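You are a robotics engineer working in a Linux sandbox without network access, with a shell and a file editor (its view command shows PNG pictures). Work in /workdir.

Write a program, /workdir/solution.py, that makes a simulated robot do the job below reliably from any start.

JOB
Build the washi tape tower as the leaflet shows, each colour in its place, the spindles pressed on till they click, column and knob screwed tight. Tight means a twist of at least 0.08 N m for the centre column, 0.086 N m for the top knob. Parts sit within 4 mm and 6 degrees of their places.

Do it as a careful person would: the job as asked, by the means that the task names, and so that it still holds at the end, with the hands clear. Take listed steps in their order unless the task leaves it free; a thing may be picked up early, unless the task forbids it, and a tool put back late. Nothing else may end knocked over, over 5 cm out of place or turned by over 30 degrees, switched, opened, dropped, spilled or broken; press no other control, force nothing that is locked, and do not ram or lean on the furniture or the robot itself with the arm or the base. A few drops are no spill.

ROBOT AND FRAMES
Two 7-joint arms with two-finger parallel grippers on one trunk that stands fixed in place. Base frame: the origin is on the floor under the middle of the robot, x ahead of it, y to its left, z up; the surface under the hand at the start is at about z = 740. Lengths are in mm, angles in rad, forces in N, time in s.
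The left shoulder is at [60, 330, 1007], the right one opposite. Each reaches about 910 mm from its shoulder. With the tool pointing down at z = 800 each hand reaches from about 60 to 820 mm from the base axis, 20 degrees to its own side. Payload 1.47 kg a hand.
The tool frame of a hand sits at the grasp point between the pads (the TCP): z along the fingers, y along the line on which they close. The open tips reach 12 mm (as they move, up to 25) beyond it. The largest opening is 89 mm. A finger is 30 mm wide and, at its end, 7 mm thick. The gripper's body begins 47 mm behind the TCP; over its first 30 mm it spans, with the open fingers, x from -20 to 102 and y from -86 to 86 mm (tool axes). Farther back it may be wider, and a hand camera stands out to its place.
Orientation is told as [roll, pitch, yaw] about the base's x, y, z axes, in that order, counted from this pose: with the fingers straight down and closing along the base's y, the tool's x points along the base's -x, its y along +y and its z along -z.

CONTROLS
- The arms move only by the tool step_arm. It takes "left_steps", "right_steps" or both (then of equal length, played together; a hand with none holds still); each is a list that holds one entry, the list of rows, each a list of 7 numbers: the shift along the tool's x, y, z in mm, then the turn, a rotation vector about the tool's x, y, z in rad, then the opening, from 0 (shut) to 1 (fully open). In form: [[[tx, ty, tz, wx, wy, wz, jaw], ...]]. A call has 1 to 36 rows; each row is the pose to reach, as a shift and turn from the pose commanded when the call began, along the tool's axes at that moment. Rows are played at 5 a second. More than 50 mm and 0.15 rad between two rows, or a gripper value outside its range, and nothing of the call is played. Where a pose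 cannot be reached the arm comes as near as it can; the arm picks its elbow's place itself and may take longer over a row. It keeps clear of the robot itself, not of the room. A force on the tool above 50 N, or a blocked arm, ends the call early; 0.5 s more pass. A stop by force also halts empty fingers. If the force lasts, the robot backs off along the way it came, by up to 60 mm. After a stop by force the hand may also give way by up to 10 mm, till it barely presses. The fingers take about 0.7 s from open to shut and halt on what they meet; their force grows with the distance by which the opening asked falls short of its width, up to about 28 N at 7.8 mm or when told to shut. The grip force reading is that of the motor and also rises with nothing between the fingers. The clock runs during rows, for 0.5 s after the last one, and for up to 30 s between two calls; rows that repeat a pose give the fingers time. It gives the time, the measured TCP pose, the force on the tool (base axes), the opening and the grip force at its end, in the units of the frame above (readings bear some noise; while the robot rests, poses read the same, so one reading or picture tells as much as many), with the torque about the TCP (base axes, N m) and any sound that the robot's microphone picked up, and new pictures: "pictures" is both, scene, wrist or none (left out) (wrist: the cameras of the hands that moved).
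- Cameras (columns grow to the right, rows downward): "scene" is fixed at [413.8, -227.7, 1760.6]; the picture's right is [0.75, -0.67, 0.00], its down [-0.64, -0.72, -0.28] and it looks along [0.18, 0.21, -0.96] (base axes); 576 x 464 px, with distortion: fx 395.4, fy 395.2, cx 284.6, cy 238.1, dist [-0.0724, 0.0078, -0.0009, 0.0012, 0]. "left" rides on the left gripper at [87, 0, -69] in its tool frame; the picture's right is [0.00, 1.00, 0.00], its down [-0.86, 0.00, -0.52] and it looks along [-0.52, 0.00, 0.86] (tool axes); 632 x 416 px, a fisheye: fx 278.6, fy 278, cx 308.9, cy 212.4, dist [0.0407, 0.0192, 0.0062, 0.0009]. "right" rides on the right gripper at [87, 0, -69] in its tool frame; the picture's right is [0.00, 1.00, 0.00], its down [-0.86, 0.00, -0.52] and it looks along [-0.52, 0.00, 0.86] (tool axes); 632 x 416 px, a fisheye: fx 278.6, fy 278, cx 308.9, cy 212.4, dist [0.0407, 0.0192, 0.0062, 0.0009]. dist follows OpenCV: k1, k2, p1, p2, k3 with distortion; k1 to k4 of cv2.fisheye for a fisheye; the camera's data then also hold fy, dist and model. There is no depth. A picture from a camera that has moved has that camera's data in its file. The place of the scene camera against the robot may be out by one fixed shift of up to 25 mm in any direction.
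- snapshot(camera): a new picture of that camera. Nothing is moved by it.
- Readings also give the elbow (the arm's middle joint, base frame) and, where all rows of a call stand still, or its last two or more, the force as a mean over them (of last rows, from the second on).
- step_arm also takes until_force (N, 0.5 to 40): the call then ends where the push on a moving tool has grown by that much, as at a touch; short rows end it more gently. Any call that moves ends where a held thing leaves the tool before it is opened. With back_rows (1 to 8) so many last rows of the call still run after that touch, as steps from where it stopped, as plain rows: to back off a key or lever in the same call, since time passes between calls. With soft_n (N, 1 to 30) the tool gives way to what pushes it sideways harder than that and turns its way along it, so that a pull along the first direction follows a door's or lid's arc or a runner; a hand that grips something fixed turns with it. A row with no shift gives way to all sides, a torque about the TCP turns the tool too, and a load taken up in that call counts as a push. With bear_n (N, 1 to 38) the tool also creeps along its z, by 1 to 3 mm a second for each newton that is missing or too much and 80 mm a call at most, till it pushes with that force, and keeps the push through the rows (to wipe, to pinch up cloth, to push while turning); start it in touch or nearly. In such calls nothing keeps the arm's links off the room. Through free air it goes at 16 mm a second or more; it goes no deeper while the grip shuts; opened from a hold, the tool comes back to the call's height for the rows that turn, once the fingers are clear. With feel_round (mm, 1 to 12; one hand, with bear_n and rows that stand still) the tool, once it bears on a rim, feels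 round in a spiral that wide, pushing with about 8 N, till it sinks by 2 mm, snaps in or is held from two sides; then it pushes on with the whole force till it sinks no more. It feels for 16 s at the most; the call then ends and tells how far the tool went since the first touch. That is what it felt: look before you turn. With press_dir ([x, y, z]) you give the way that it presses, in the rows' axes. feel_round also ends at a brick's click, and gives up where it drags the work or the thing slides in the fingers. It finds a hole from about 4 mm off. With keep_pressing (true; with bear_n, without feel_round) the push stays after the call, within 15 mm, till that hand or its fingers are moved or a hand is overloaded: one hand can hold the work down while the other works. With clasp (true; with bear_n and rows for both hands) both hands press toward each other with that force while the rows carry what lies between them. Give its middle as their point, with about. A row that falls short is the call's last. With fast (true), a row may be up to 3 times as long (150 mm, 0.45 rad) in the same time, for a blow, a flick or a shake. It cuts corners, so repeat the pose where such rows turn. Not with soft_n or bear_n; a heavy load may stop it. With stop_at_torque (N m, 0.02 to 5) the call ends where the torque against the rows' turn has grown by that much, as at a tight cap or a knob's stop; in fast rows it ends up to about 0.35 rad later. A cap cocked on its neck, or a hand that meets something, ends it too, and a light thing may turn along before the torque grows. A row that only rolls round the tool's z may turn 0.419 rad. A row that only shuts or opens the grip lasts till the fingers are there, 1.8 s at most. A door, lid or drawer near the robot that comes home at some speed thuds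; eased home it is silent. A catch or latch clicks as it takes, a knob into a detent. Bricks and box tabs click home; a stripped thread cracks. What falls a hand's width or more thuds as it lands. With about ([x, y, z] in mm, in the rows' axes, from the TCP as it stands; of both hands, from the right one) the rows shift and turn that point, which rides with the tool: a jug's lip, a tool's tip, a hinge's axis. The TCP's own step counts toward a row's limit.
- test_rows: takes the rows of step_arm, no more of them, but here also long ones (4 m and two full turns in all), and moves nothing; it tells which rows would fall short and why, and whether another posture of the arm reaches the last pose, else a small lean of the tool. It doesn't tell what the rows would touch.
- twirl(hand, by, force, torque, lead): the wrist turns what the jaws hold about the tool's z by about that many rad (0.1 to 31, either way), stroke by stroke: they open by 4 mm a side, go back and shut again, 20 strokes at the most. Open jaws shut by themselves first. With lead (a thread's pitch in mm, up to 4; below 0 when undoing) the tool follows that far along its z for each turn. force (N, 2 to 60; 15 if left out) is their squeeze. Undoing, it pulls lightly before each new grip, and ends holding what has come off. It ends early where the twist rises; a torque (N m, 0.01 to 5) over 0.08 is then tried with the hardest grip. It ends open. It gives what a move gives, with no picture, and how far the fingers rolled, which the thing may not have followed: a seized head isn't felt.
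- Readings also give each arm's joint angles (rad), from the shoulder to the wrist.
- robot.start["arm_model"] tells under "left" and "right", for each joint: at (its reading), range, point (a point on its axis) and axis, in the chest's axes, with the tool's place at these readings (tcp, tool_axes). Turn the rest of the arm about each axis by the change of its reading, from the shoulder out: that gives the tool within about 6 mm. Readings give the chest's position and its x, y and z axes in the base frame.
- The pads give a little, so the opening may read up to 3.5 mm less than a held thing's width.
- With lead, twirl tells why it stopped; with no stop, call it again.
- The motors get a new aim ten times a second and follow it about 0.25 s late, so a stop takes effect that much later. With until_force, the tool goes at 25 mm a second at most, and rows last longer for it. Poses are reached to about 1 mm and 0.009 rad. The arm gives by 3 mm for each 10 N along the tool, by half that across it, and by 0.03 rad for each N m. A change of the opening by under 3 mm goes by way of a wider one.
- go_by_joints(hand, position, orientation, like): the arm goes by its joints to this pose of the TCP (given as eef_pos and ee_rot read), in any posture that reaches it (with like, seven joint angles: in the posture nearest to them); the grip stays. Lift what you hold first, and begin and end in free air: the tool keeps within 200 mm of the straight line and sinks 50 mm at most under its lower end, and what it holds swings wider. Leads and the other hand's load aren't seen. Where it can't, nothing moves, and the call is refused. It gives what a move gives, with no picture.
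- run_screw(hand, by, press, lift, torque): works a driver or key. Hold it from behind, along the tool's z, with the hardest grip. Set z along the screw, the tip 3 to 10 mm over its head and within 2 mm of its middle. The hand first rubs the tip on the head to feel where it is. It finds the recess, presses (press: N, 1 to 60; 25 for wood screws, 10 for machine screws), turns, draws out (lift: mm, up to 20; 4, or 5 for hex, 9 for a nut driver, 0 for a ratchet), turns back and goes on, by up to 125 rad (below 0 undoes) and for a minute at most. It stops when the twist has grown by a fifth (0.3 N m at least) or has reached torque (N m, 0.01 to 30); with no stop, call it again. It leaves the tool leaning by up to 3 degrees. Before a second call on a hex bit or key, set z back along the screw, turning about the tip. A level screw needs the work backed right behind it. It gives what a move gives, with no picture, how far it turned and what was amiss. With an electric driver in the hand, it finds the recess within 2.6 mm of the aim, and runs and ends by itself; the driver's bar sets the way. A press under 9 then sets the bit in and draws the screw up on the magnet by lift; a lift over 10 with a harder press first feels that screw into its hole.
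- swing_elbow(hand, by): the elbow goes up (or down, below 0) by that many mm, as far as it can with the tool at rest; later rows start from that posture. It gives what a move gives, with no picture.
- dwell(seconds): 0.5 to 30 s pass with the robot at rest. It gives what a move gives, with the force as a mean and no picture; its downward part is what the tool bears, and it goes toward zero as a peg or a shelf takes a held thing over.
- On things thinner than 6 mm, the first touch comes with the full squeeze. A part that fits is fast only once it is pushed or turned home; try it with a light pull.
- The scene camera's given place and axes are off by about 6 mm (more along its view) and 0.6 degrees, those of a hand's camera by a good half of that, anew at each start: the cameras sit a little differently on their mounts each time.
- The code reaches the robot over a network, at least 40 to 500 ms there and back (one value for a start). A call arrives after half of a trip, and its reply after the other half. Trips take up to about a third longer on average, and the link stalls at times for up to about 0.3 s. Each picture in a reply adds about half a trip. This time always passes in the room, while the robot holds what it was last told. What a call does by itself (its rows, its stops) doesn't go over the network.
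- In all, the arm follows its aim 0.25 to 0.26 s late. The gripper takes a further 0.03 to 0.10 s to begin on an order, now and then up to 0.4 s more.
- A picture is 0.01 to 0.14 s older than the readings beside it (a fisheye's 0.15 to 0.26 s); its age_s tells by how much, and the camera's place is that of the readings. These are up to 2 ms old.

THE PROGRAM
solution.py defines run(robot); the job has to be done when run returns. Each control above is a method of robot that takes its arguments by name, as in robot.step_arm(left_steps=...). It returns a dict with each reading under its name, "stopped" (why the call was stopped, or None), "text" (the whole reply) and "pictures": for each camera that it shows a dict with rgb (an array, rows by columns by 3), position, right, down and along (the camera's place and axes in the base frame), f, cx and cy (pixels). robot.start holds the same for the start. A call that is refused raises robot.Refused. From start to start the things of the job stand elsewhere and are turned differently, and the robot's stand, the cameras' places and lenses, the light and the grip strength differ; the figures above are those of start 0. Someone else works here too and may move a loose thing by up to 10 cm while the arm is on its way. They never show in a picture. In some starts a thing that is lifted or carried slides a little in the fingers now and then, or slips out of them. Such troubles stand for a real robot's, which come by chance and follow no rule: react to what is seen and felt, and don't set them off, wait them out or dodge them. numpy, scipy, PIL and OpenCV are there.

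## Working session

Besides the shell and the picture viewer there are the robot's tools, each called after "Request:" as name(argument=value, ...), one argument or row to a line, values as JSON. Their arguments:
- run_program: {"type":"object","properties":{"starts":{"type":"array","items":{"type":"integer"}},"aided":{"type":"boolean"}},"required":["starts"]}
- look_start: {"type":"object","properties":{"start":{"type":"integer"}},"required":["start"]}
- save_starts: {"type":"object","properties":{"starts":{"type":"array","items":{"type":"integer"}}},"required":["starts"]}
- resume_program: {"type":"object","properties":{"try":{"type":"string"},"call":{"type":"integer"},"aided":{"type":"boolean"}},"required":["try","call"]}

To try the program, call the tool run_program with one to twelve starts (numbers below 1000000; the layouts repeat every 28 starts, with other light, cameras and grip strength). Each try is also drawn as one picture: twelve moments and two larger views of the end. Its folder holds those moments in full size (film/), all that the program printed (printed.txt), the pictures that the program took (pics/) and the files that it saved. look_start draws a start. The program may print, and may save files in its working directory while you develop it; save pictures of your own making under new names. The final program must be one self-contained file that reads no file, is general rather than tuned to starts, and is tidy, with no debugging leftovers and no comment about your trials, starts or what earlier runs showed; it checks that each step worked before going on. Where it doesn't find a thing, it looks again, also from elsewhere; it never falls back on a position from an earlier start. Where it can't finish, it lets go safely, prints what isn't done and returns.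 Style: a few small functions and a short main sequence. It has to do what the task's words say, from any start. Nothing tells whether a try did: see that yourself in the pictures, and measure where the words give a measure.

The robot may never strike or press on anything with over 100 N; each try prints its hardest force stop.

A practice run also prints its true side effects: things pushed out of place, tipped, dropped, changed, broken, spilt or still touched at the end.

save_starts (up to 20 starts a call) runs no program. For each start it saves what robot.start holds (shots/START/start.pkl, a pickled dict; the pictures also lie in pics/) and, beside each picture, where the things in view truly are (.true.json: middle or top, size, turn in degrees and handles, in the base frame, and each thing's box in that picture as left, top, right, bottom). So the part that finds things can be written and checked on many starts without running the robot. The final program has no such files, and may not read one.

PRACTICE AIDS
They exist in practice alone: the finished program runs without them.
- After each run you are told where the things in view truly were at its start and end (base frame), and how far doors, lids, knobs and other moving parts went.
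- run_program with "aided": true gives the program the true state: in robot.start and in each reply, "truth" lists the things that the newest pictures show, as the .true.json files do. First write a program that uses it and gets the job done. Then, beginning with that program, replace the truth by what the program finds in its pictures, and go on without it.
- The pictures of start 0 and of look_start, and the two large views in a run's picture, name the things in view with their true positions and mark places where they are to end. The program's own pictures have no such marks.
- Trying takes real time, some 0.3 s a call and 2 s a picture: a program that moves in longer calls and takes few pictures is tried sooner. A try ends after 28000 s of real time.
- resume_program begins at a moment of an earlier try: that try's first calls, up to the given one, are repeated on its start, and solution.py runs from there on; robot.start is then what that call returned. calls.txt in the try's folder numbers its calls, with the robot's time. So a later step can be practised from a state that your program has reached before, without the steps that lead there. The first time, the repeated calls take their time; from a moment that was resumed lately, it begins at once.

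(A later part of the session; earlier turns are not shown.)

View /workdir/view/a.png

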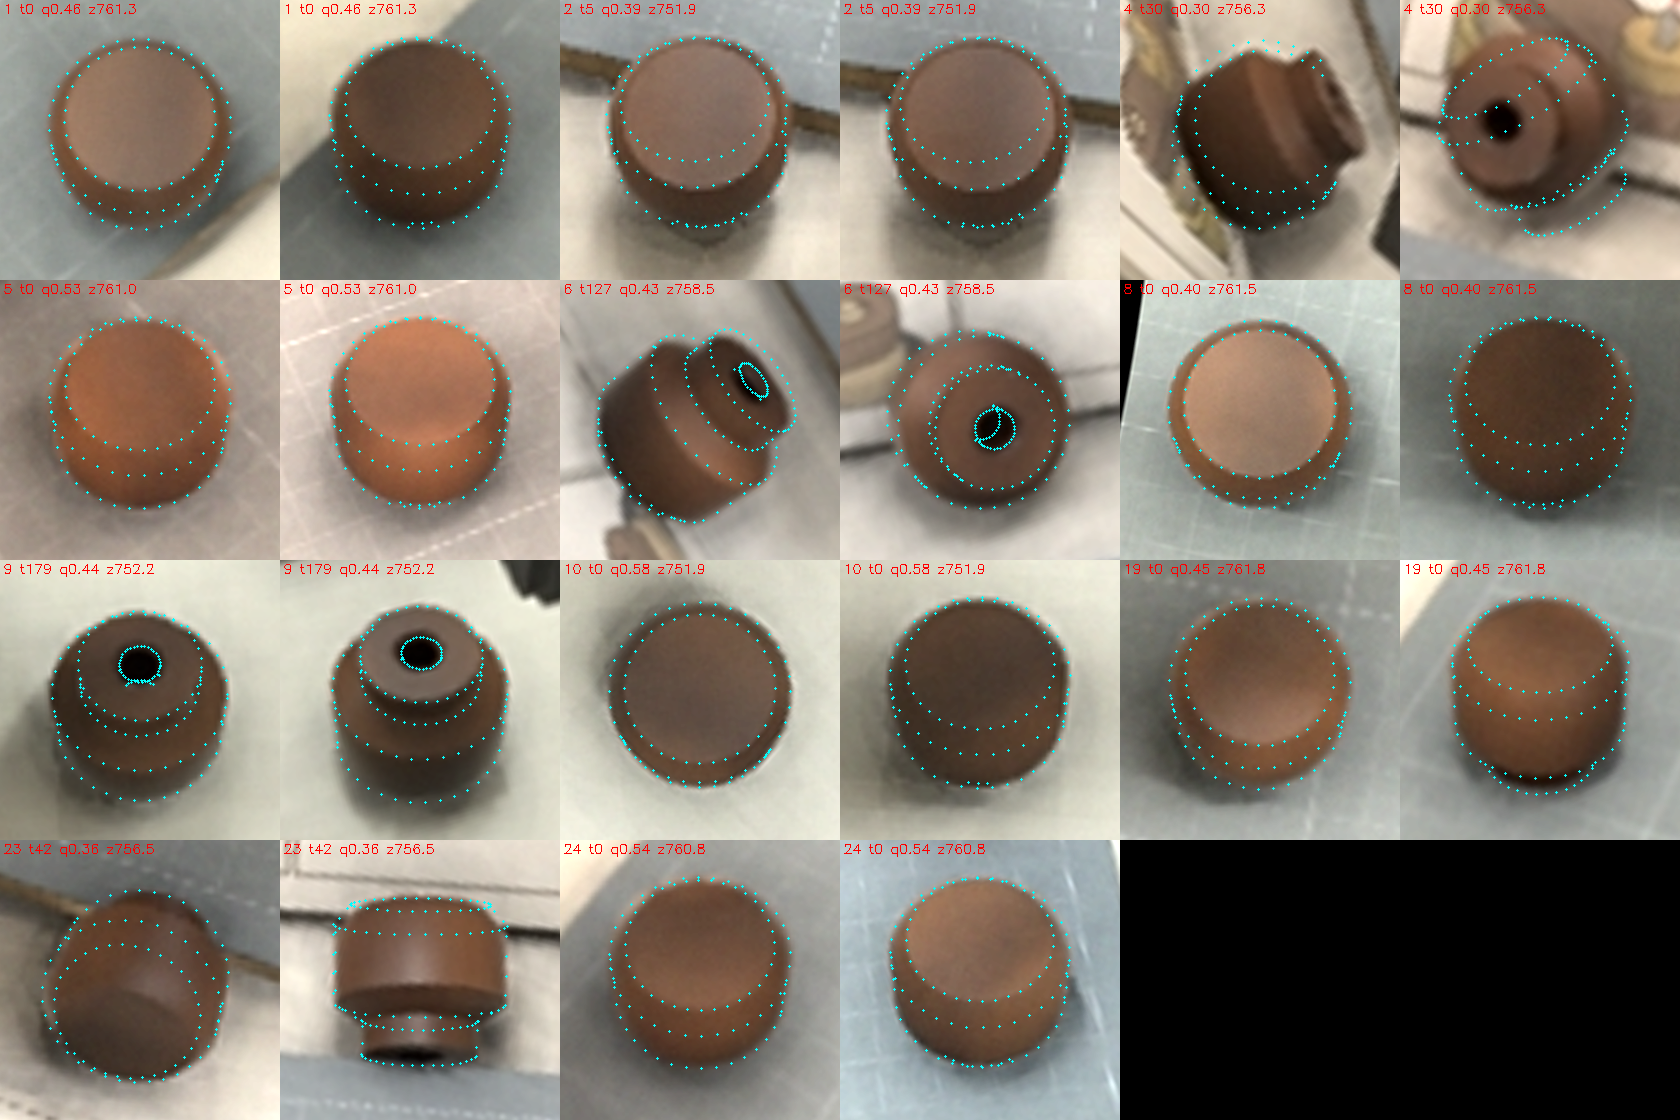

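```bash
cd /workdir && ls && cat build.sh && wc -l src/*.py && cat src/00_head.py src/10_geometry.py src/15_shapes.py src/20_hand.py
```

```text
build.sh
cam.py
collect.py
data.py
dev.py
fk.py
lib.py
lib_base.py
pics
runs
sheet.py
shots
solution.py
src
start0
t_calib.py
t_col.py
t_dims.py
t_dims2.py
t_find.py
t_ground.py
t_knob.py
t_lens.py
t_lens2.py
t_mos.py
t_ov.py
t_pv.py
t_slope.py
view
zoom.py
#!/bin/bash
cd /workdir
python - <<'P'
import glob
open('lib.py','w').write('\n\n\n'.join(open(f).read().strip('\n') for f in sorted(glob.glob('src/*.py')))+'\n')
P
    9 src/00_head.py
   50 src/10_geometry.py
  120 src/15_shapes.py
   88 src/20_hand.py
  116 src/30_view.py
   84 src/40_find.py
  108 src/45_parts.py
  575 total
"""Builds the washi tape tower with two arms, guided by the hand cameras and by touch."""
import itertools

import cv2
import numpy as np
from scipy import ndimage
from scipy.optimize import least_squares, linear_sum_assignment
from scipy.spatial.transform import Rotation

# ---------------------------------------------------------------- geometry

UP = np.array([0.0, 0.0, 1.0])
POINTING_DOWN = np.diag([-1.0, 1.0, -1.0])


def pose(position=(0, 0, 0), axes=np.eye(3)):
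    matrix = np.eye(4)
    matrix[:3, :3], matrix[:3, 3] = axes, position
    return matrix


def turn(vector):
    return Rotation.from_rotvec(vector).as_matrix()


def turn_between(a, b):
    """Rotation vector of the shortest turn from direction a to direction b."""
    normal = np.cross(a, b)
    size = np.linalg.norm(normal)
    return normal / size * np.arctan2(size, a @ b) if size > 1e-9 else np.array([np.pi * (a @ b < 0), 0, 0])


def rotation_vector(axes):
    return Rotation.from_matrix(axes).as_rotvec()


def shifted(matrix, by):
    return pose(matrix[:3, 3] + by, matrix[:3, :3])


def apply(matrix, points):
    return np.asarray(points) @ matrix[:3, :3].T + matrix[:3, 3]


def heading(angle):
    return np.stack([np.cos(angle), np.sin(angle), np.zeros_like(angle)], -1)


def wrap(angle, period=2 * np.pi):
    return (angle + period / 2) % period - period / 2


def unit(vectors):
    return vectors / np.maximum(np.linalg.norm(vectors, axis=-1, keepdims=True), 1e-9)


def tilt_of(matrix):
    return np.arccos(np.clip(matrix[2, 2], -1, 1))

# ---------------------------------------------------------------- shapes

THIRDS = np.arange(3) * 2 * np.pi / 3
PEG_CIRCLE = 50.0


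def ring(count):
    return heading(np.arange(count) * 2 * np.pi / count)


def subdivided(corners, spacing):
    corners = np.asarray(corners, float)
    pieces = [np.linspace(a, b, int(np.linalg.norm(b - a) / spacing) + 1, endpoint=False)
              for a, b in zip(corners, corners[1:])]
    return np.vstack(pieces + [corners[-1:]])


class Shape:
    """A profile of (radius, height) corners swept round the z axis, or round three arms.

    Edges are rows of (point, direction, normal of one face, normal of the other face, length, sharpness).
    Marks are circles (x, y, height, radius) that show on an upper face.
    """

    def __init__(self, profile, around=36, arms=0.0, marks=(), crease=0.5):
        self.radius, self.height = np.max(profile, axis=0)
        self.arms, self.crease, self.middle = arms, crease, UP * self.height / 2
        self.section = np.zeros((400, 400), np.uint8)
        cv2.fillPoly(self.section, [np.int32(np.multiply(profile, 4))], 1)
        self.section = cv2.erode(self.section, np.ones((5, 5), np.uint8))
        self.section[:2] = 0
        spine, outward = self.three_arms() if arms else (np.zeros((around, 3)), ring(around))
        steps = subdivided(profile, 4.0)
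        grid = spine + steps[:, None, :1] * outward + steps[:, None, 1:] * UP
        rise, sweep = np.diff(grid, axis=0), np.roll(grid, -1, axis=1) - grid
        along = np.broadcast_to(np.cross(UP, outward), rise.shape)
        normals = unit(np.cross(along, rise))
        self.skin, self.normals = (grid[:-1] + rise / 2).reshape(-1, 3), normals.reshape(-1, 3)
        self.corners = grid.reshape(-1, 3)
        self.edges = np.vstack([
            self.edge_rows(grid[1:-1], along[1:], normals[:-1], normals[1:], sweep[1:-1]),
            self.edge_rows(grid[:-1] + rise / 2, rise, normals, np.roll(normals, -1, axis=1), rise * (not arms))]
            + [self.mark(*mark) for mark in marks])

    def three_arms(self):
        side = np.linspace(0.6 * self.radius, self.arms, 12)
        spine = np.r_[side, [self.arms] * 11, side[::-1]]
        angle = np.r_[[-1] * 11, np.linspace(-1, 1, 13), [1] * 11] * np.pi / 2
        return (np.vstack([spine[:, None] * heading(arm) for arm in THIRDS]),
                np.vstack([heading(arm + angle) for arm in THIRDS]))

    def edge_rows(self, point, direction, first, second, span):
        rows = np.concatenate([point, unit(direction), first, second, np.linalg.norm(span, axis=-1, keepdims=True),
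                               np.sum(first * second, -1, keepdims=True) < self.crease], -1).reshape(-1, 14)
        return rows[rows[:, 12] > 0.1]

    def mark(self, x, y, height, radius):
        outward = ring(int(12 + radius))
        rows = self.edge_rows([x, y, height] + radius * outward, np.cross(UP, outward), 0 * outward + UP,
                              0 * outward + UP, outward * radius * 2 * np.pi / len(outward))
        rows[:, 13] = 1
        return rows

    def contains(self, points):
        x, y, z = np.moveaxis(points, -1, 0)
        radius = np.hypot(x, y)
        if self.arms:
            angle = wrap(np.arctan2(y, x), THIRDS[1])
            radius = np.hypot(np.maximum(radius * np.cos(angle) - self.arms, 0), radius * np.sin(angle))
        return self.section[np.clip(4 * z, 0, 399).astype(int), np.minimum(4 * radius, 399).astype(int)] > 0

    def outline(self, eye):
        """The edges that face an eye at this place."""
        sight = eye - self.edges[:, :3]
        first, second = (np.einsum("ij,ij->i", sight, self.edges[:, k:k + 3]) > 0 for k in (6, 9))
        return self.edges[(first != second) | (first & (self.edges[:, 13] > 0))]


BASE_HEIGHT = 24.0
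BASE = Shape([(70, 6), (81.8, 6), (81.8, 22.5), (80.7, BASE_HEIGHT), (0, BASE_HEIGHT)], around=120,
             marks=[(*PEG_CIRCLE * heading(angle)[:2], BASE_HEIGHT, 25.8) for angle in THIRDS])
PEG = Shape([(3.8, 0), (3.8, 10), (2.3, 12), (0, 12)], around=16)
COLUMN = Shape([(0, 0), (11, 0), (11, 3), (9, 10), (9, 56.2), (3, 56.2), (3, 82.6), (0, 82.6)], around=24)
SPINDLE = Shape([(0, 0), (14, 0), (14, 52), (11.5, 56), (4.4, 56), (4.4, 65.5), (3.3, 67.3), (0, 67.3)])
ROLL = Shape([(15.3, 7), (15.3, 0), (21.6, 0), (21.6, 15), (15.3, 15), (15.3, 7)])
CROWN = Shape([(0, 0), (13, 0), (13, 9.2), (0, 9.2)], arms=PEG_CIRCLE,
              marks=[(0, 0, 9.2, 3.5)] + [(*PEG_CIRCLE * heading(angle)[:2], 9.2, 5) for angle in THIRDS])
COLLAR = Shape([(3.3, 4), (3.3, 0), (11.9, 0), (11.9, 9.2), (3.3, 9.2), (3.3, 4)])
KNOB = Shape([(0, 12), (3.3, 12), (3.3, 0), (10, 0), (10, 6), (14.8, 9), (14.8, 22.5), (12, 26), (0, 26)], crease=0.8)


def unhidden(points, eye, pieces):
    """Which points no piece (shape, pose) hides from the eye."""
    sight = unit(eye - points)[:, None] * (np.arange(1.3, 8.5, 0.3) ** 2)[:, None] + points[:, None]
    return ~np.any([shape.contains(apply(np.linalg.inv(place), sight)).any(axis=1) for shape, place in pieces], 0)


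def box_points(xs, ys, zs, spacing):
    axes = [np.linspace(a, b, int(abs(b - a) / spacing) + 2) for a, b in (xs, ys, zs)]
    grid = np.stack(np.meshgrid(*axes, indexing="ij"), -1)
    shell = np.ones(grid.shape[:3], bool)
    shell[1:-1, 1:-1, 1:-1] = False
    return grid[shell]


def fingertip(opening):
    """How far the tips reach beyond the TCP at this opening."""
    return np.sqrt(55.0 ** 2 - (opening / 2 - 9) ** 2) - 29.9


def finger_points(opening, spacing):
    pad, tip = opening / 2, fingertip(opening)
    boxes = [((-15, 15), (pad, pad + 7), (tip - 10, tip)), ((-16, 16), (pad, pad + 14), (tip - 45, tip - 10)),
             ((-17, 17), (pad, pad + 27), (tip - 58, tip - 45)), ((-20, 20), (pad / 2, pad + 41), (-80, tip - 58))]
    points = np.vstack([box_points(*box, spacing) for box in boxes])
    return np.vstack([points, points * [1, -1, 1]])


GRIPPER_BODY = np.vstack([box_points((-30, 30), (-52, 52), (-80, -47), 8), box_points((-57, 42), (-52, 52), (-150, -78), 12),
                          box_points((78, 114), (-16, 16), (-100, -62), 8), box_points((42, 100), (-20, 20), (-150, -85), 12)])

# ---------------------------------------------------------------- arms

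FULL_OPENING = 88.9
WRIST_BACK, WRIST_SIDE, ARM_LENGTH = 246.8, 76.0, 649.0
ROW_SHIFT, ROW_TURN, MOST_ROWS = 45.0, 0.14, 36


class Hand:
    """One arm: moves to absolute tool poses and keeps its latest readings."""

    def __init__(self, robot, side):
        self.robot, self.side = robot, side
        self.sign = 1 if side == "left" else -1
        self.shoulder = np.add(robot.start["chest position"], robot.start["arm_model"][side]["point"][0])
        self.opening = FULL_OPENING
        self.mount = np.eye(4)
        self.read(robot.start)

    def read(self, reply, aim=None):
        """Take over a reply. The commanded pose is not reported, so it is tracked and drawn to the readings."""
        axes = Rotation.from_euler("xyz", reply[self.side + "_ee_rot"]).as_matrix() @ POINTING_DOWN
        self.pose = pose(reply[self.side + "_eef_pos"], axes)
        self.width = reply[self.side + "_width"]
        self.roll_joint = reply[self.side + "_joint angles"][6]
        self.reply = reply
        self.arrived = aim is not None and not reply["stopped"] and np.allclose(self.pose, aim, atol=4) \
            and np.allclose(axes, aim[:3, :3], atol=0.04)
        self.aim = shifted(self.pose, 0.6 * (aim - self.pose)[:3, 3]) if self.arrived else self.pose
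        return reply

    def azimuth(self, position):
        return np.arctan2(position[1] - self.shoulder[1], position[0] - self.shoulder[0])

    def compose(self, position, lean, spin):
        """Tool pose from a lean (rotation vector) and a spin; at spin 0 the camera is on the far side."""
        return pose(position, turn(lean) @ turn(UP * (self.azimuth(position) + np.pi + spin)) @ POINTING_DOWN)

    def split(self, tool):
        lean = turn_between(-UP, tool[:3, 2])
        side = turn(-lean) @ tool[:3, 0]
        return tool[:3, 3], lean, wrap(np.arctan2(side[1], side[0]) - self.azimuth(tool[:3, 3]))

    def reaching_out(self, position, lean=0.0, spin=0.0):
        return self.compose(position, lean * heading(self.azimuth(position) - np.pi / 2), spin)

    def slack(self, tool):
        """How much farther the arm could stretch at this tool pose."""
        to_shoulder = self.shoulder - (tool[:3, 3] - WRIST_BACK * tool[:3, 2])
        along = to_shoulder @ tool[:3, 2]
        return ARM_LENGTH - np.hypot(along, np.sqrt(to_shoulder @ to_shoulder - along ** 2) - WRIST_SIDE)

    def path(self, goals, stride):
        """Rows of poses through the goals, spinning the way that stays within the last joint's range."""
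        position, lean, spin = self.split(self.aim)
        joint = self.sign * self.roll_joint
        last = np.r_[position, lean, joint + wrap(spin - joint)]
        for goal in goals:
            position, lean, spin = self.split(goal)
            same_side = abs(wrap(spin - last[6])) < 0.3
            end = np.r_[position, lean, last[6] + wrap(spin - last[6]) if same_side else spin]
            change = end - last
            swing = np.linalg.norm(change[3:6]) + abs(change[6] + self.azimuth(end) - self.azimuth(last))
            count = int(max(np.linalg.norm(change[:3]) / stride, 1.15 * swing / ROW_TURN)) + 1
            for share in np.arange(1, count + 1) / count:
                point = last + share * change
                drift = (1 - share) * self.azimuth(last) + share * self.azimuth(end) - self.azimuth(point)
                yield self.compose(point[:3], point[3:6], point[6] + drift)
            last = end

    def move(self, *goals, opening=None, stride=ROW_SHIFT, rest=0, picture=False, **options):
        """Pass through the goals (none: stay). Tells whether the last one was reached."""
        self.opening = self.opening if opening is None else min(opening, FULL_OPENING)
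        todo = list(self.path(goals or [self.aim], stride))
        todo += [todo[-1]] * (2 if picture else rest)
        while todo:
            rows, back = [], np.linalg.inv(self.aim)
            while todo and len(rows) < MOST_ROWS and (not rows or np.linalg.norm(rows[-1][3:6]) < 2.9):
                aim = todo.pop(0)
                step = back @ aim
                rows.append([*map(float, np.r_[step[:3, 3], rotation_vector(step[:3, :3])]),
                             float(self.opening / FULL_OPENING)])
            self.read(self.robot.step_arm(**{self.side + "_steps": [rows]}, **options,
                                          pictures="wrist" if picture and not todo else "none"), aim)
            if not self.arrived:
                break
        return self.arrived
```

```bash
cd /workdir && cat src/30_view.py src/40_find.py src/45_parts.py
```

```text
# ---------------------------------------------------------------- pictures

def sample(image, pixels):
    pixels = np.float32(pixels)
    flat = pixels.reshape(-1, pixels.shape[-2], 2)
    return cv2.remap(image, flat, None, cv2.INTER_LINEAR).reshape(*pixels.shape[:-1], -1)


def nudge(change):
    return pose(change[:3], turn(change[3:6]))


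class View:
    """One picture of a hand camera, with the pose and the opening of that hand."""

    def __init__(self, picture, hand):
        self.lens, self.hand, self.tool, self.opening = picture, hand, hand.pose, hand.width
        self.rgb = cv2.GaussianBlur(np.float32(picture["rgb"]), (0, 0), 0.6)
        self.set_mount(hand.mount)
        self.mask_gripper()

    def set_mount(self, mount):
        self.camera = self.tool @ mount
        self.eye = self.camera[:3, 3]

    def pixels(self, points):
        local = (points - self.eye) @ self.camera[:3, :3]
        side = np.hypot(local[..., 0], local[..., 1]) + 1e-9
        angle = np.arctan2(side, local[..., 2])
        scale = angle * np.polyval([*self.lens["dist"][::-1], 1], angle ** 2) / side
        return local[..., :2] * scale[..., None] * [self.lens["f"], self.lens["fy"]] + [self.lens["cx"], self.lens["cy"]]

    def mask_gripper(self):
        """For each pixel, how far the camera sees before its own gripper is in the way."""
        height, width = self.rgb.shape[:2]
        depth = np.full((height, width), 5000, np.float32)
        points = apply(self.tool, finger_points(self.opening, 1.2))
        u, v = np.rint(self.pixels(points)).astype(int).T
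        inside = (u >= 0) & (u < width) & (v >= 0) & (v < height)
        np.minimum.at(depth, (v[inside], u[inside]), np.linalg.norm(points - self.eye, axis=1)[inside])
        v, u = np.ogrid[:height, :width]
        depth[(np.hypot(u - self.lens["cx"], v - self.lens["cy"]) > 1.1 * self.lens["f"]) | (v > 0.9 * height) | (v < 2)] = 0
        self.free = cv2.erode(depth, np.ones((7, 7), np.uint8))

    def sees(self, points):
        return np.linalg.norm(points - self.eye, axis=-1) < sample(self.free, self.pixels(points))[..., 0]

    def colours(self, points):
        return sample(self.rgb, self.pixels(points)) / self.hand.white

    def outline(self, pieces, hiders=()):
        """Visible edges of the pieces (shape, pose), as points, directions and lengths."""
        found = []
        for shape, place in pieces:
            edges = shape.outline(apply(np.linalg.inv(place), self.eye))
            found.append(np.column_stack([apply(place, edges[:, :3]), edges[:, 3:6] @ place[:3, :3].T, edges[:, 12]]))
        found = np.vstack(found)
        found = found[self.sees(found[:, :3]) & unhidden(found[:, :3], self.eye, [*pieces, *hiders])]
        return found[:, :3], found[:, 3:6], found[:, 6]

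    def match(self, points, directions, reach):
        """The picture's edge next to each model edge: its pixel, its normal (per unit of reach) and its contrast."""
        start = self.pixels(points)
        normal = unit(self.pixels(points + 0.2 * directions) - start)[:, ::-1] * [1, -1]
        zoom = max(1.0, 0.8 * self.lens["f"] / np.linalg.norm(points[0] - self.eye))
        steps = np.arange(-int(2 * reach * zoom) - 2, int(2 * reach * zoom) + 3) / 2
        line = sample(self.rgb, start[:, None] + steps[:, None] * normal[:, None])
        slope = np.linalg.norm(line[:, 2:] - line[:, :-2], axis=2)
        before, here, after = slope[:, :-2], slope[:, 1:-1], slope[:, 2:]
        contrast = here / (line[:, 2:-2].mean(axis=2) + 25) * (here >= before) * (here > after)
        best = np.arange(len(points)), np.argmax(np.minimum(contrast, 0.25) / (1 + (steps[2:-2] / steps[-3]) ** 2), axis=1)
        fraction = (after - before)[best] / np.maximum(2 * (2 * here - before - after)[best], 1e-6)
        offset = steps[2:-2][best[1]] + 0.5 * np.clip(fraction, -1, 1)
        return start + offset[:, None] * normal, normal / zoom, contrast[best]


def align(pieces, views, motion, spread, reaches=(4, 3, 2, 2), hiders=()):
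    """Find the change that lays the pieces' edges on those in the pictures.

    motion(change) gives the pieces' displacement, and spread how large each entry of the change may be.
    Returns the change, the share of the outline that the pictures bear out, and that outline's length.
    """
    change = np.zeros(len(spread))
    for reach in reaches:
        matches, now = [], motion(change)
        for view in views:
            points, directions, lengths = view.outline([(shape, now @ place) for shape, place in pieces], hiders)
            if len(points) > 8:
                pixel, normal, contrast = view.match(points, directions, reach)
                matches.append((view, apply(np.linalg.inv(now), points), pixel, normal, contrast, lengths))
        if not matches:
            return change, 0.0, 0.0

        def misfit(trial):
            moved = motion(trial)
            return np.concatenate([np.sum((view.pixels(apply(moved, points)) - pixel) * normal, axis=1)
                                   for view, points, pixel, normal, _, _ in matches])

        contrast, length = (np.concatenate([match[k] for match in matches]) for k in (4, 5))
        strength, error, step = np.minimum(contrast / 0.12, 1), misfit(change), np.zeros(len(spread))
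        slopes = np.column_stack([misfit(change + 1e-3 * row) - error for row in np.diag(spread)]) * 1e3
        for _ in range(4):
            weight = strength / (1 + ((error + slopes @ step) / (0.3 * reach)) ** 2) ** 2
            step = -np.linalg.solve(slopes.T @ (weight[:, None] * slopes) + np.eye(len(spread)),
                                    slopes.T @ (weight * error) + change / spread)
        change = change + step * spread
    support = np.average(strength * np.exp(-((error + slopes @ step) / 0.8) ** 2), weights=length)
    return change, support, length.sum()


def refined(shape, place, views, spread, axes=np.eye(3), **options):
    """The pose of one shape that fits the pictures, as align rates it; it shifts along and turns about these axes."""
    frame = pose(apply(place, shape.middle), axes)
    back = np.linalg.inv(frame)
    change, *rating = align([(shape, place)], views, lambda change: frame @ nudge(change) @ back, spread, **options)
    return frame @ nudge(change) @ back @ place, *rating
# ---------------------------------------------------------------- finding things

COLOURS = {
    "light wood": (0.66, 0.57, 0.43), "dark wood": (0.36, 0.28, 0.22), "brass": (0.78, 0.63, 0.26),
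    "purple": (0.56, 0.40, 0.76), "green": (0.38, 0.66, 0.44), "red": (0.84, 0.35, 0.35),
    "pink": (0.93, 0.67, 0.81), "white": (1.0, 1.0, 1.0), "orange": (0.93, 0.62, 0.36),
    "black": (0.30, 0.30, 0.31), "blue": (0.36, 0.51, 0.82), "yellow": (0.98, 0.90, 0.46), "mat": (0.54, 0.59, 0.62)}
TABLE_TOP, MAT_TOP, LEAFLET_SLOPE, LEAFLET_WIDTH = 740.0, 749.0, np.radians(60.4), 420.0
CELL, LAYERS = 2.0, np.array([4.0, 8.0, 14.0, 22.0, 36.0, 50.0])


def likeness(colours, name):
    """How well white-balanced colours (0 to 1) fit a named one; shade and pallor count less than hue."""
    level, wanted = colours.mean(axis=-1) + 1e-3, np.array(COLOURS[name], np.float32)
    tint, wanted_tint = colours / level[..., None] - 1, wanted / wanted.mean() - 1
    strength = np.linalg.norm(wanted_tint)
    along = tint @ unit(wanted_tint)
    across = np.sum(tint ** 2, axis=-1) - along ** 2
    shade = np.log(level / wanted.mean()) / (0.15 if name == "white" else 0.4)
    return np.exp(-0.5 * (across / (0.05 + 0.08 * strength) ** 2 + shade ** 2
                          + ((along - strength) / (0.05 + 0.3 * strength)) ** 2))


def cells_of(low, high, height=0.0):
    x, y = np.meshgrid(np.arange(low[0], high[0], CELL), np.arange(low[1], high[1], CELL), indexing="ij")
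    return np.stack([x, y, np.full_like(x, height)], -1)


def table_white(views):
    """The table's colour in these pictures: the brightest fifth of the work area."""
    cells = cells_of((300, -480), (800, 480), TABLE_TOP)[::4, ::4]
    seen = [sample(view.rgb, view.pixels(cells))[view.sees(cells)] for view in views]
    return np.median([np.median(rgb[rgb.sum(1) >= np.percentile(rgb.sum(1), 80)], axis=0) for rgb in seen], axis=0)


def votes(views, cells, names):
    """For each colour, the share of the pictures that show it at each of these points."""
    total, count = np.zeros((len(names), *cells.shape[:-1]), np.float32), 0.2
    for view in views:
        pixels, seen = np.float32(view.pixels(cells)), view.sees(cells)
        count = count + seen
        for share, name in zip(total, names):
            share += seen * sample(likeness(np.float32(view.rgb / view.hand.white), name), pixels)[..., 0]
    return dict(zip(names, total / np.float32(count)))


def find_mat(views):
    """The near right and the far left corner of the mat."""
    cells = cells_of((300, -600), (950, 600), MAT_TOP)
    mat = votes(views, cells, ["mat"])["mat"] > 0.5
    rows, columns = (np.flatnonzero(share > 0.45 * share.max()) for share in (mat.mean(1), mat.mean(0)))
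    return cells[rows[0], columns[0], :2] - 1, cells[rows[-1], columns[-1], :2] + 1


def find_leaflet(views, mat):
    """The pose of the middle of the leaflet's foot: where the pictures agree best on its print."""
    rise = np.array([np.cos(LEAFLET_SLOPE), 0, np.sin(LEAFLET_SLOPE)])
    sheet = np.arange(10, 110, 3.0)[:, None, None] * rise + np.arange(-360, 361, 3.0)[:, None] * np.array([0, 1, 0])

    def agreement(place):
        points = apply(place, sheet)
        prints = [view.colours(points).mean(axis=2) for view in views]
        prints = [(grey - cv2.blur(grey, (5, 5))) * view.sees(points) for grey, view in zip(prints, views)]
        return np.mean(np.sum(prints, 0) ** 2 - np.sum(np.square(prints), 0), axis=0)

    place = pose((mat[1][0] + 48, (mat[0][1] + mat[1][1]) / 2, TABLE_TOP))
    for gaps, angles in ((np.arange(-48, 49, 4), np.arange(-4, 5) * 0.03), (np.arange(-2, 3), np.arange(-2, 3) * 0.008)):
        place = max((place @ pose((gap, 0, 0), turn(UP * angle)) for gap in gaps for angle in angles),
                    key=lambda place: agreement(place).sum())
    printed = ndimage.uniform_filter1d(np.sqrt(np.maximum(agreement(place), 0)), int(LEAFLET_WIDTH / 3) - 5, mode="constant")
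    return place @ pose((0, sheet[0, np.argmax(printed), 1], 0))


def find_base(views):
    """The pose of the base, with its x axis towards the green disc."""
    cells = cells_of((350, -400), (900, 400), MAT_TOP + BASE_HEIGHT)
    discs = [cv2.GaussianBlur(share, (0, 0), 7) for share in votes(views, cells, ["green", "purple", "red"]).values()]
    best, found = 0.3, None
    for angle in np.radians(np.arange(0, 360, 3)):
        offsets = np.rint(-PEG_CIRCLE / CELL * heading(angle + THIRDS)[:, :2]).astype(int)
        score = np.cbrt(np.prod([np.roll(disc, offset, (0, 1)) for disc, offset in zip(discs, offsets)], axis=0))
        if score.max() > best:
            best, found = score.max(), pose(cells.reshape(-1, 3)[score.argmax()] - UP * BASE_HEIGHT, turn(UP * angle))
    return found
# ---------------------------------------------------------------- loose parts

def leaning(tilt, count):
    return [turn(UP * angle) @ turn([0, tilt, 0]) for angle in np.arange(count) * 2 * np.pi / count]


ATTITUDES = {
    COLUMN: [np.eye(3)] + leaning(np.pi / 2, 24), SPINDLE: [np.eye(3)] + leaning(np.pi / 2, 24),
    ROLL: [np.eye(3)] + leaning(0.3, 4) + leaning(np.pi / 2, 12)[:6],
    COLLAR: [np.eye(3)] + leaning(0.45, 4) + leaning(np.pi / 2, 8)[:4],
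    CROWN: [turn(UP * angle) for angle in np.arange(20) * THIRDS[1] / 20],
    KNOB: [np.eye(3), turn([0, np.pi, 0])] + leaning(0.6, 4) + leaning(np.pi / 2, 8) + leaning(2.3, 6)}


class Part:
    def __init__(self, shape, colour, place, quality=1.0):
        self.shape, self.colour, self.place, self.quality = shape, colour, place, quality

    @property
    def middle(self):
        return apply(self.place, self.shape.middle)

    @property
    def kind(self):
        return self.shape, self.colour

    def overlaps(self, other):
        return any(a.shape.contains(apply(np.linalg.inv(a.place) @ b.place, b.shape.skin)).mean() > 0.06
                   for a, b in ((self, other), (other, self))) or np.linalg.norm(self.middle - other.middle) < 17


def resting(shape, axes, point):
    """The pose of a shape in this attitude with its middle over a point of the ground."""
    lowest = ((shape.corners - shape.middle) @ axes[2]).min()
    return pose(point - UP * lowest - axes @ shape.middle, axes)


def stencil(shape, axes):
    """Weights for the layers of colour votes: positive inside the shape, negative close around it."""
    half = np.ceil((np.linalg.norm(shape.corners - shape.middle, axis=1).max() + 8) / CELL) * CELL
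    cells = cells_of((-half, -half), (half + 1, half + 1)) + LAYERS[:, None, None, None] * UP
    inside = shape.contains(apply(np.linalg.inv(resting(shape, axes, np.zeros(3))), cells))
    near, far = (ndimage.binary_dilation(inside, np.ones((1, 3, 3)), steps) for steps in (2, 4))
    around = far & ~near
    if shape is ROLL and axes[2, 2] > 0.5:
        around &= np.hypot(cells[..., 0], cells[..., 1]) < 15
    return np.float32(inside / inside.sum() - around / around.sum())


def guesses(shape, shares, ground, count):
    """Lists of likely poses for each of the places where the colour votes look most like the shape."""
    stencils = [stencil(shape, axes) for axes in ATTITUDES[shape]]
    scores = np.array([sum(cv2.filter2D(share, -1, layer) for share, layer in zip(shares, weights) if layer.any())
                       for weights in stencils])
    best = scores.max(axis=0) * np.isfinite(ground[..., 2])
    peaks = np.argwhere((best == ndimage.maximum_filter(best, 13)) & (best > 0.1))
    for row, column in sorted(peaks, key=lambda peak: -best[tuple(peak)])[:count]:
        window = np.s_[max(row - 3, 0):row + 4, max(column - 3, 0):column + 4]
        local = scores[:, window[0], window[1]].reshape(len(scores), -1)
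        tries = np.argsort(-local.max(axis=1))[:len(scores) if shape is KNOB else 5]
        tries = tries if shape is CROWN else dict.fromkeys([0, *tries])
        yield [resting(shape, ATTITUDES[shape][k], np.r_[ground[window].reshape(-1, 3)[local[k].argmax(), :2], ground[row, column, 2]])
               for k in tries], best[row, column]


def colour_fit(shape, colour, place, views):
    """How well the visible surface of a shape at this pose has this colour."""
    coloured = (np.hypot(*shape.skin[:, :2].T) > {ROLL: 18, COLUMN: 5}.get(shape, 0))
    points, normals = apply(place, shape.skin[coloured]), shape.normals[coloured] @ place[:3, :3].T
    total, weight = 0.0, 1e-6
    for view in views:
        facing = np.maximum(np.sum(unit(view.eye - points) * normals, axis=1), 0) * view.sees(points)
        total, weight = total + facing @ likeness(view.colours(points), colour), weight + facing.sum()
    return total / weight


def best_views(views, point, count=3):
    around = point + np.vstack([25 * ring(6), [0, 0, 0]])
    return sorted((view for view in views if view.sees(around).mean() > 0.5),
                  key=lambda view: np.linalg.norm(view.eye - point) / view.sees(around).mean() ** 2)[:count]


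def fitted(shape, colour, places, views):
    """The part that results from the best of these first guesses; standing level counts as most likely."""
    views = best_views(views, apply(places[0], shape.middle))

    def attempt(place, tilting, reaches):
        place, support, length = refined(shape, place, views, [3, 3, 2, tilting, tilting, 0.15], reaches=reaches)
        likely = np.sqrt(colour_fit(shape, colour, place, views))
        return place, support * likely, (support - 0.25) * length * likely

    tries = sorted((attempt(place, 0.15, (5, 3, 2)) for place in places), key=lambda found: -found[2])
    free = max((attempt(found[0], 0.15, (3, 2, 2)) for found in tries[:3]), key=lambda found: found[2])
    level = attempt(places[0], 1e-4, (5, 3, 2, 2))
    part = Part(shape, colour, *(level if level[2] > 0.88 * free[2] else free)[:2])
    part.support = part.quality; part.dbg = (level[2], free[2], [(round(np.degrees(tilt_of(t[0]))), round(t[2])) for t in tries[:8]])
    return part


def find_parts(views, kinds, ground):
    """Look for parts of these kinds (shape, colour) that rest on the given cells of ground."""
    shares = votes(views, np.nan_to_num(ground, nan=TABLE_TOP) + LAYERS[:, None, None, None] * UP, list({kind[1] for kind in kinds}))
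    candidates = []
    for shape, colour in dict.fromkeys(kinds):
        for places, score in guesses(shape, shares[colour], ground, kinds.count((shape, colour)) + 2):
            candidates.append(fitted(shape, colour, places, views))
            candidates[-1].score = score
    return candidates
```

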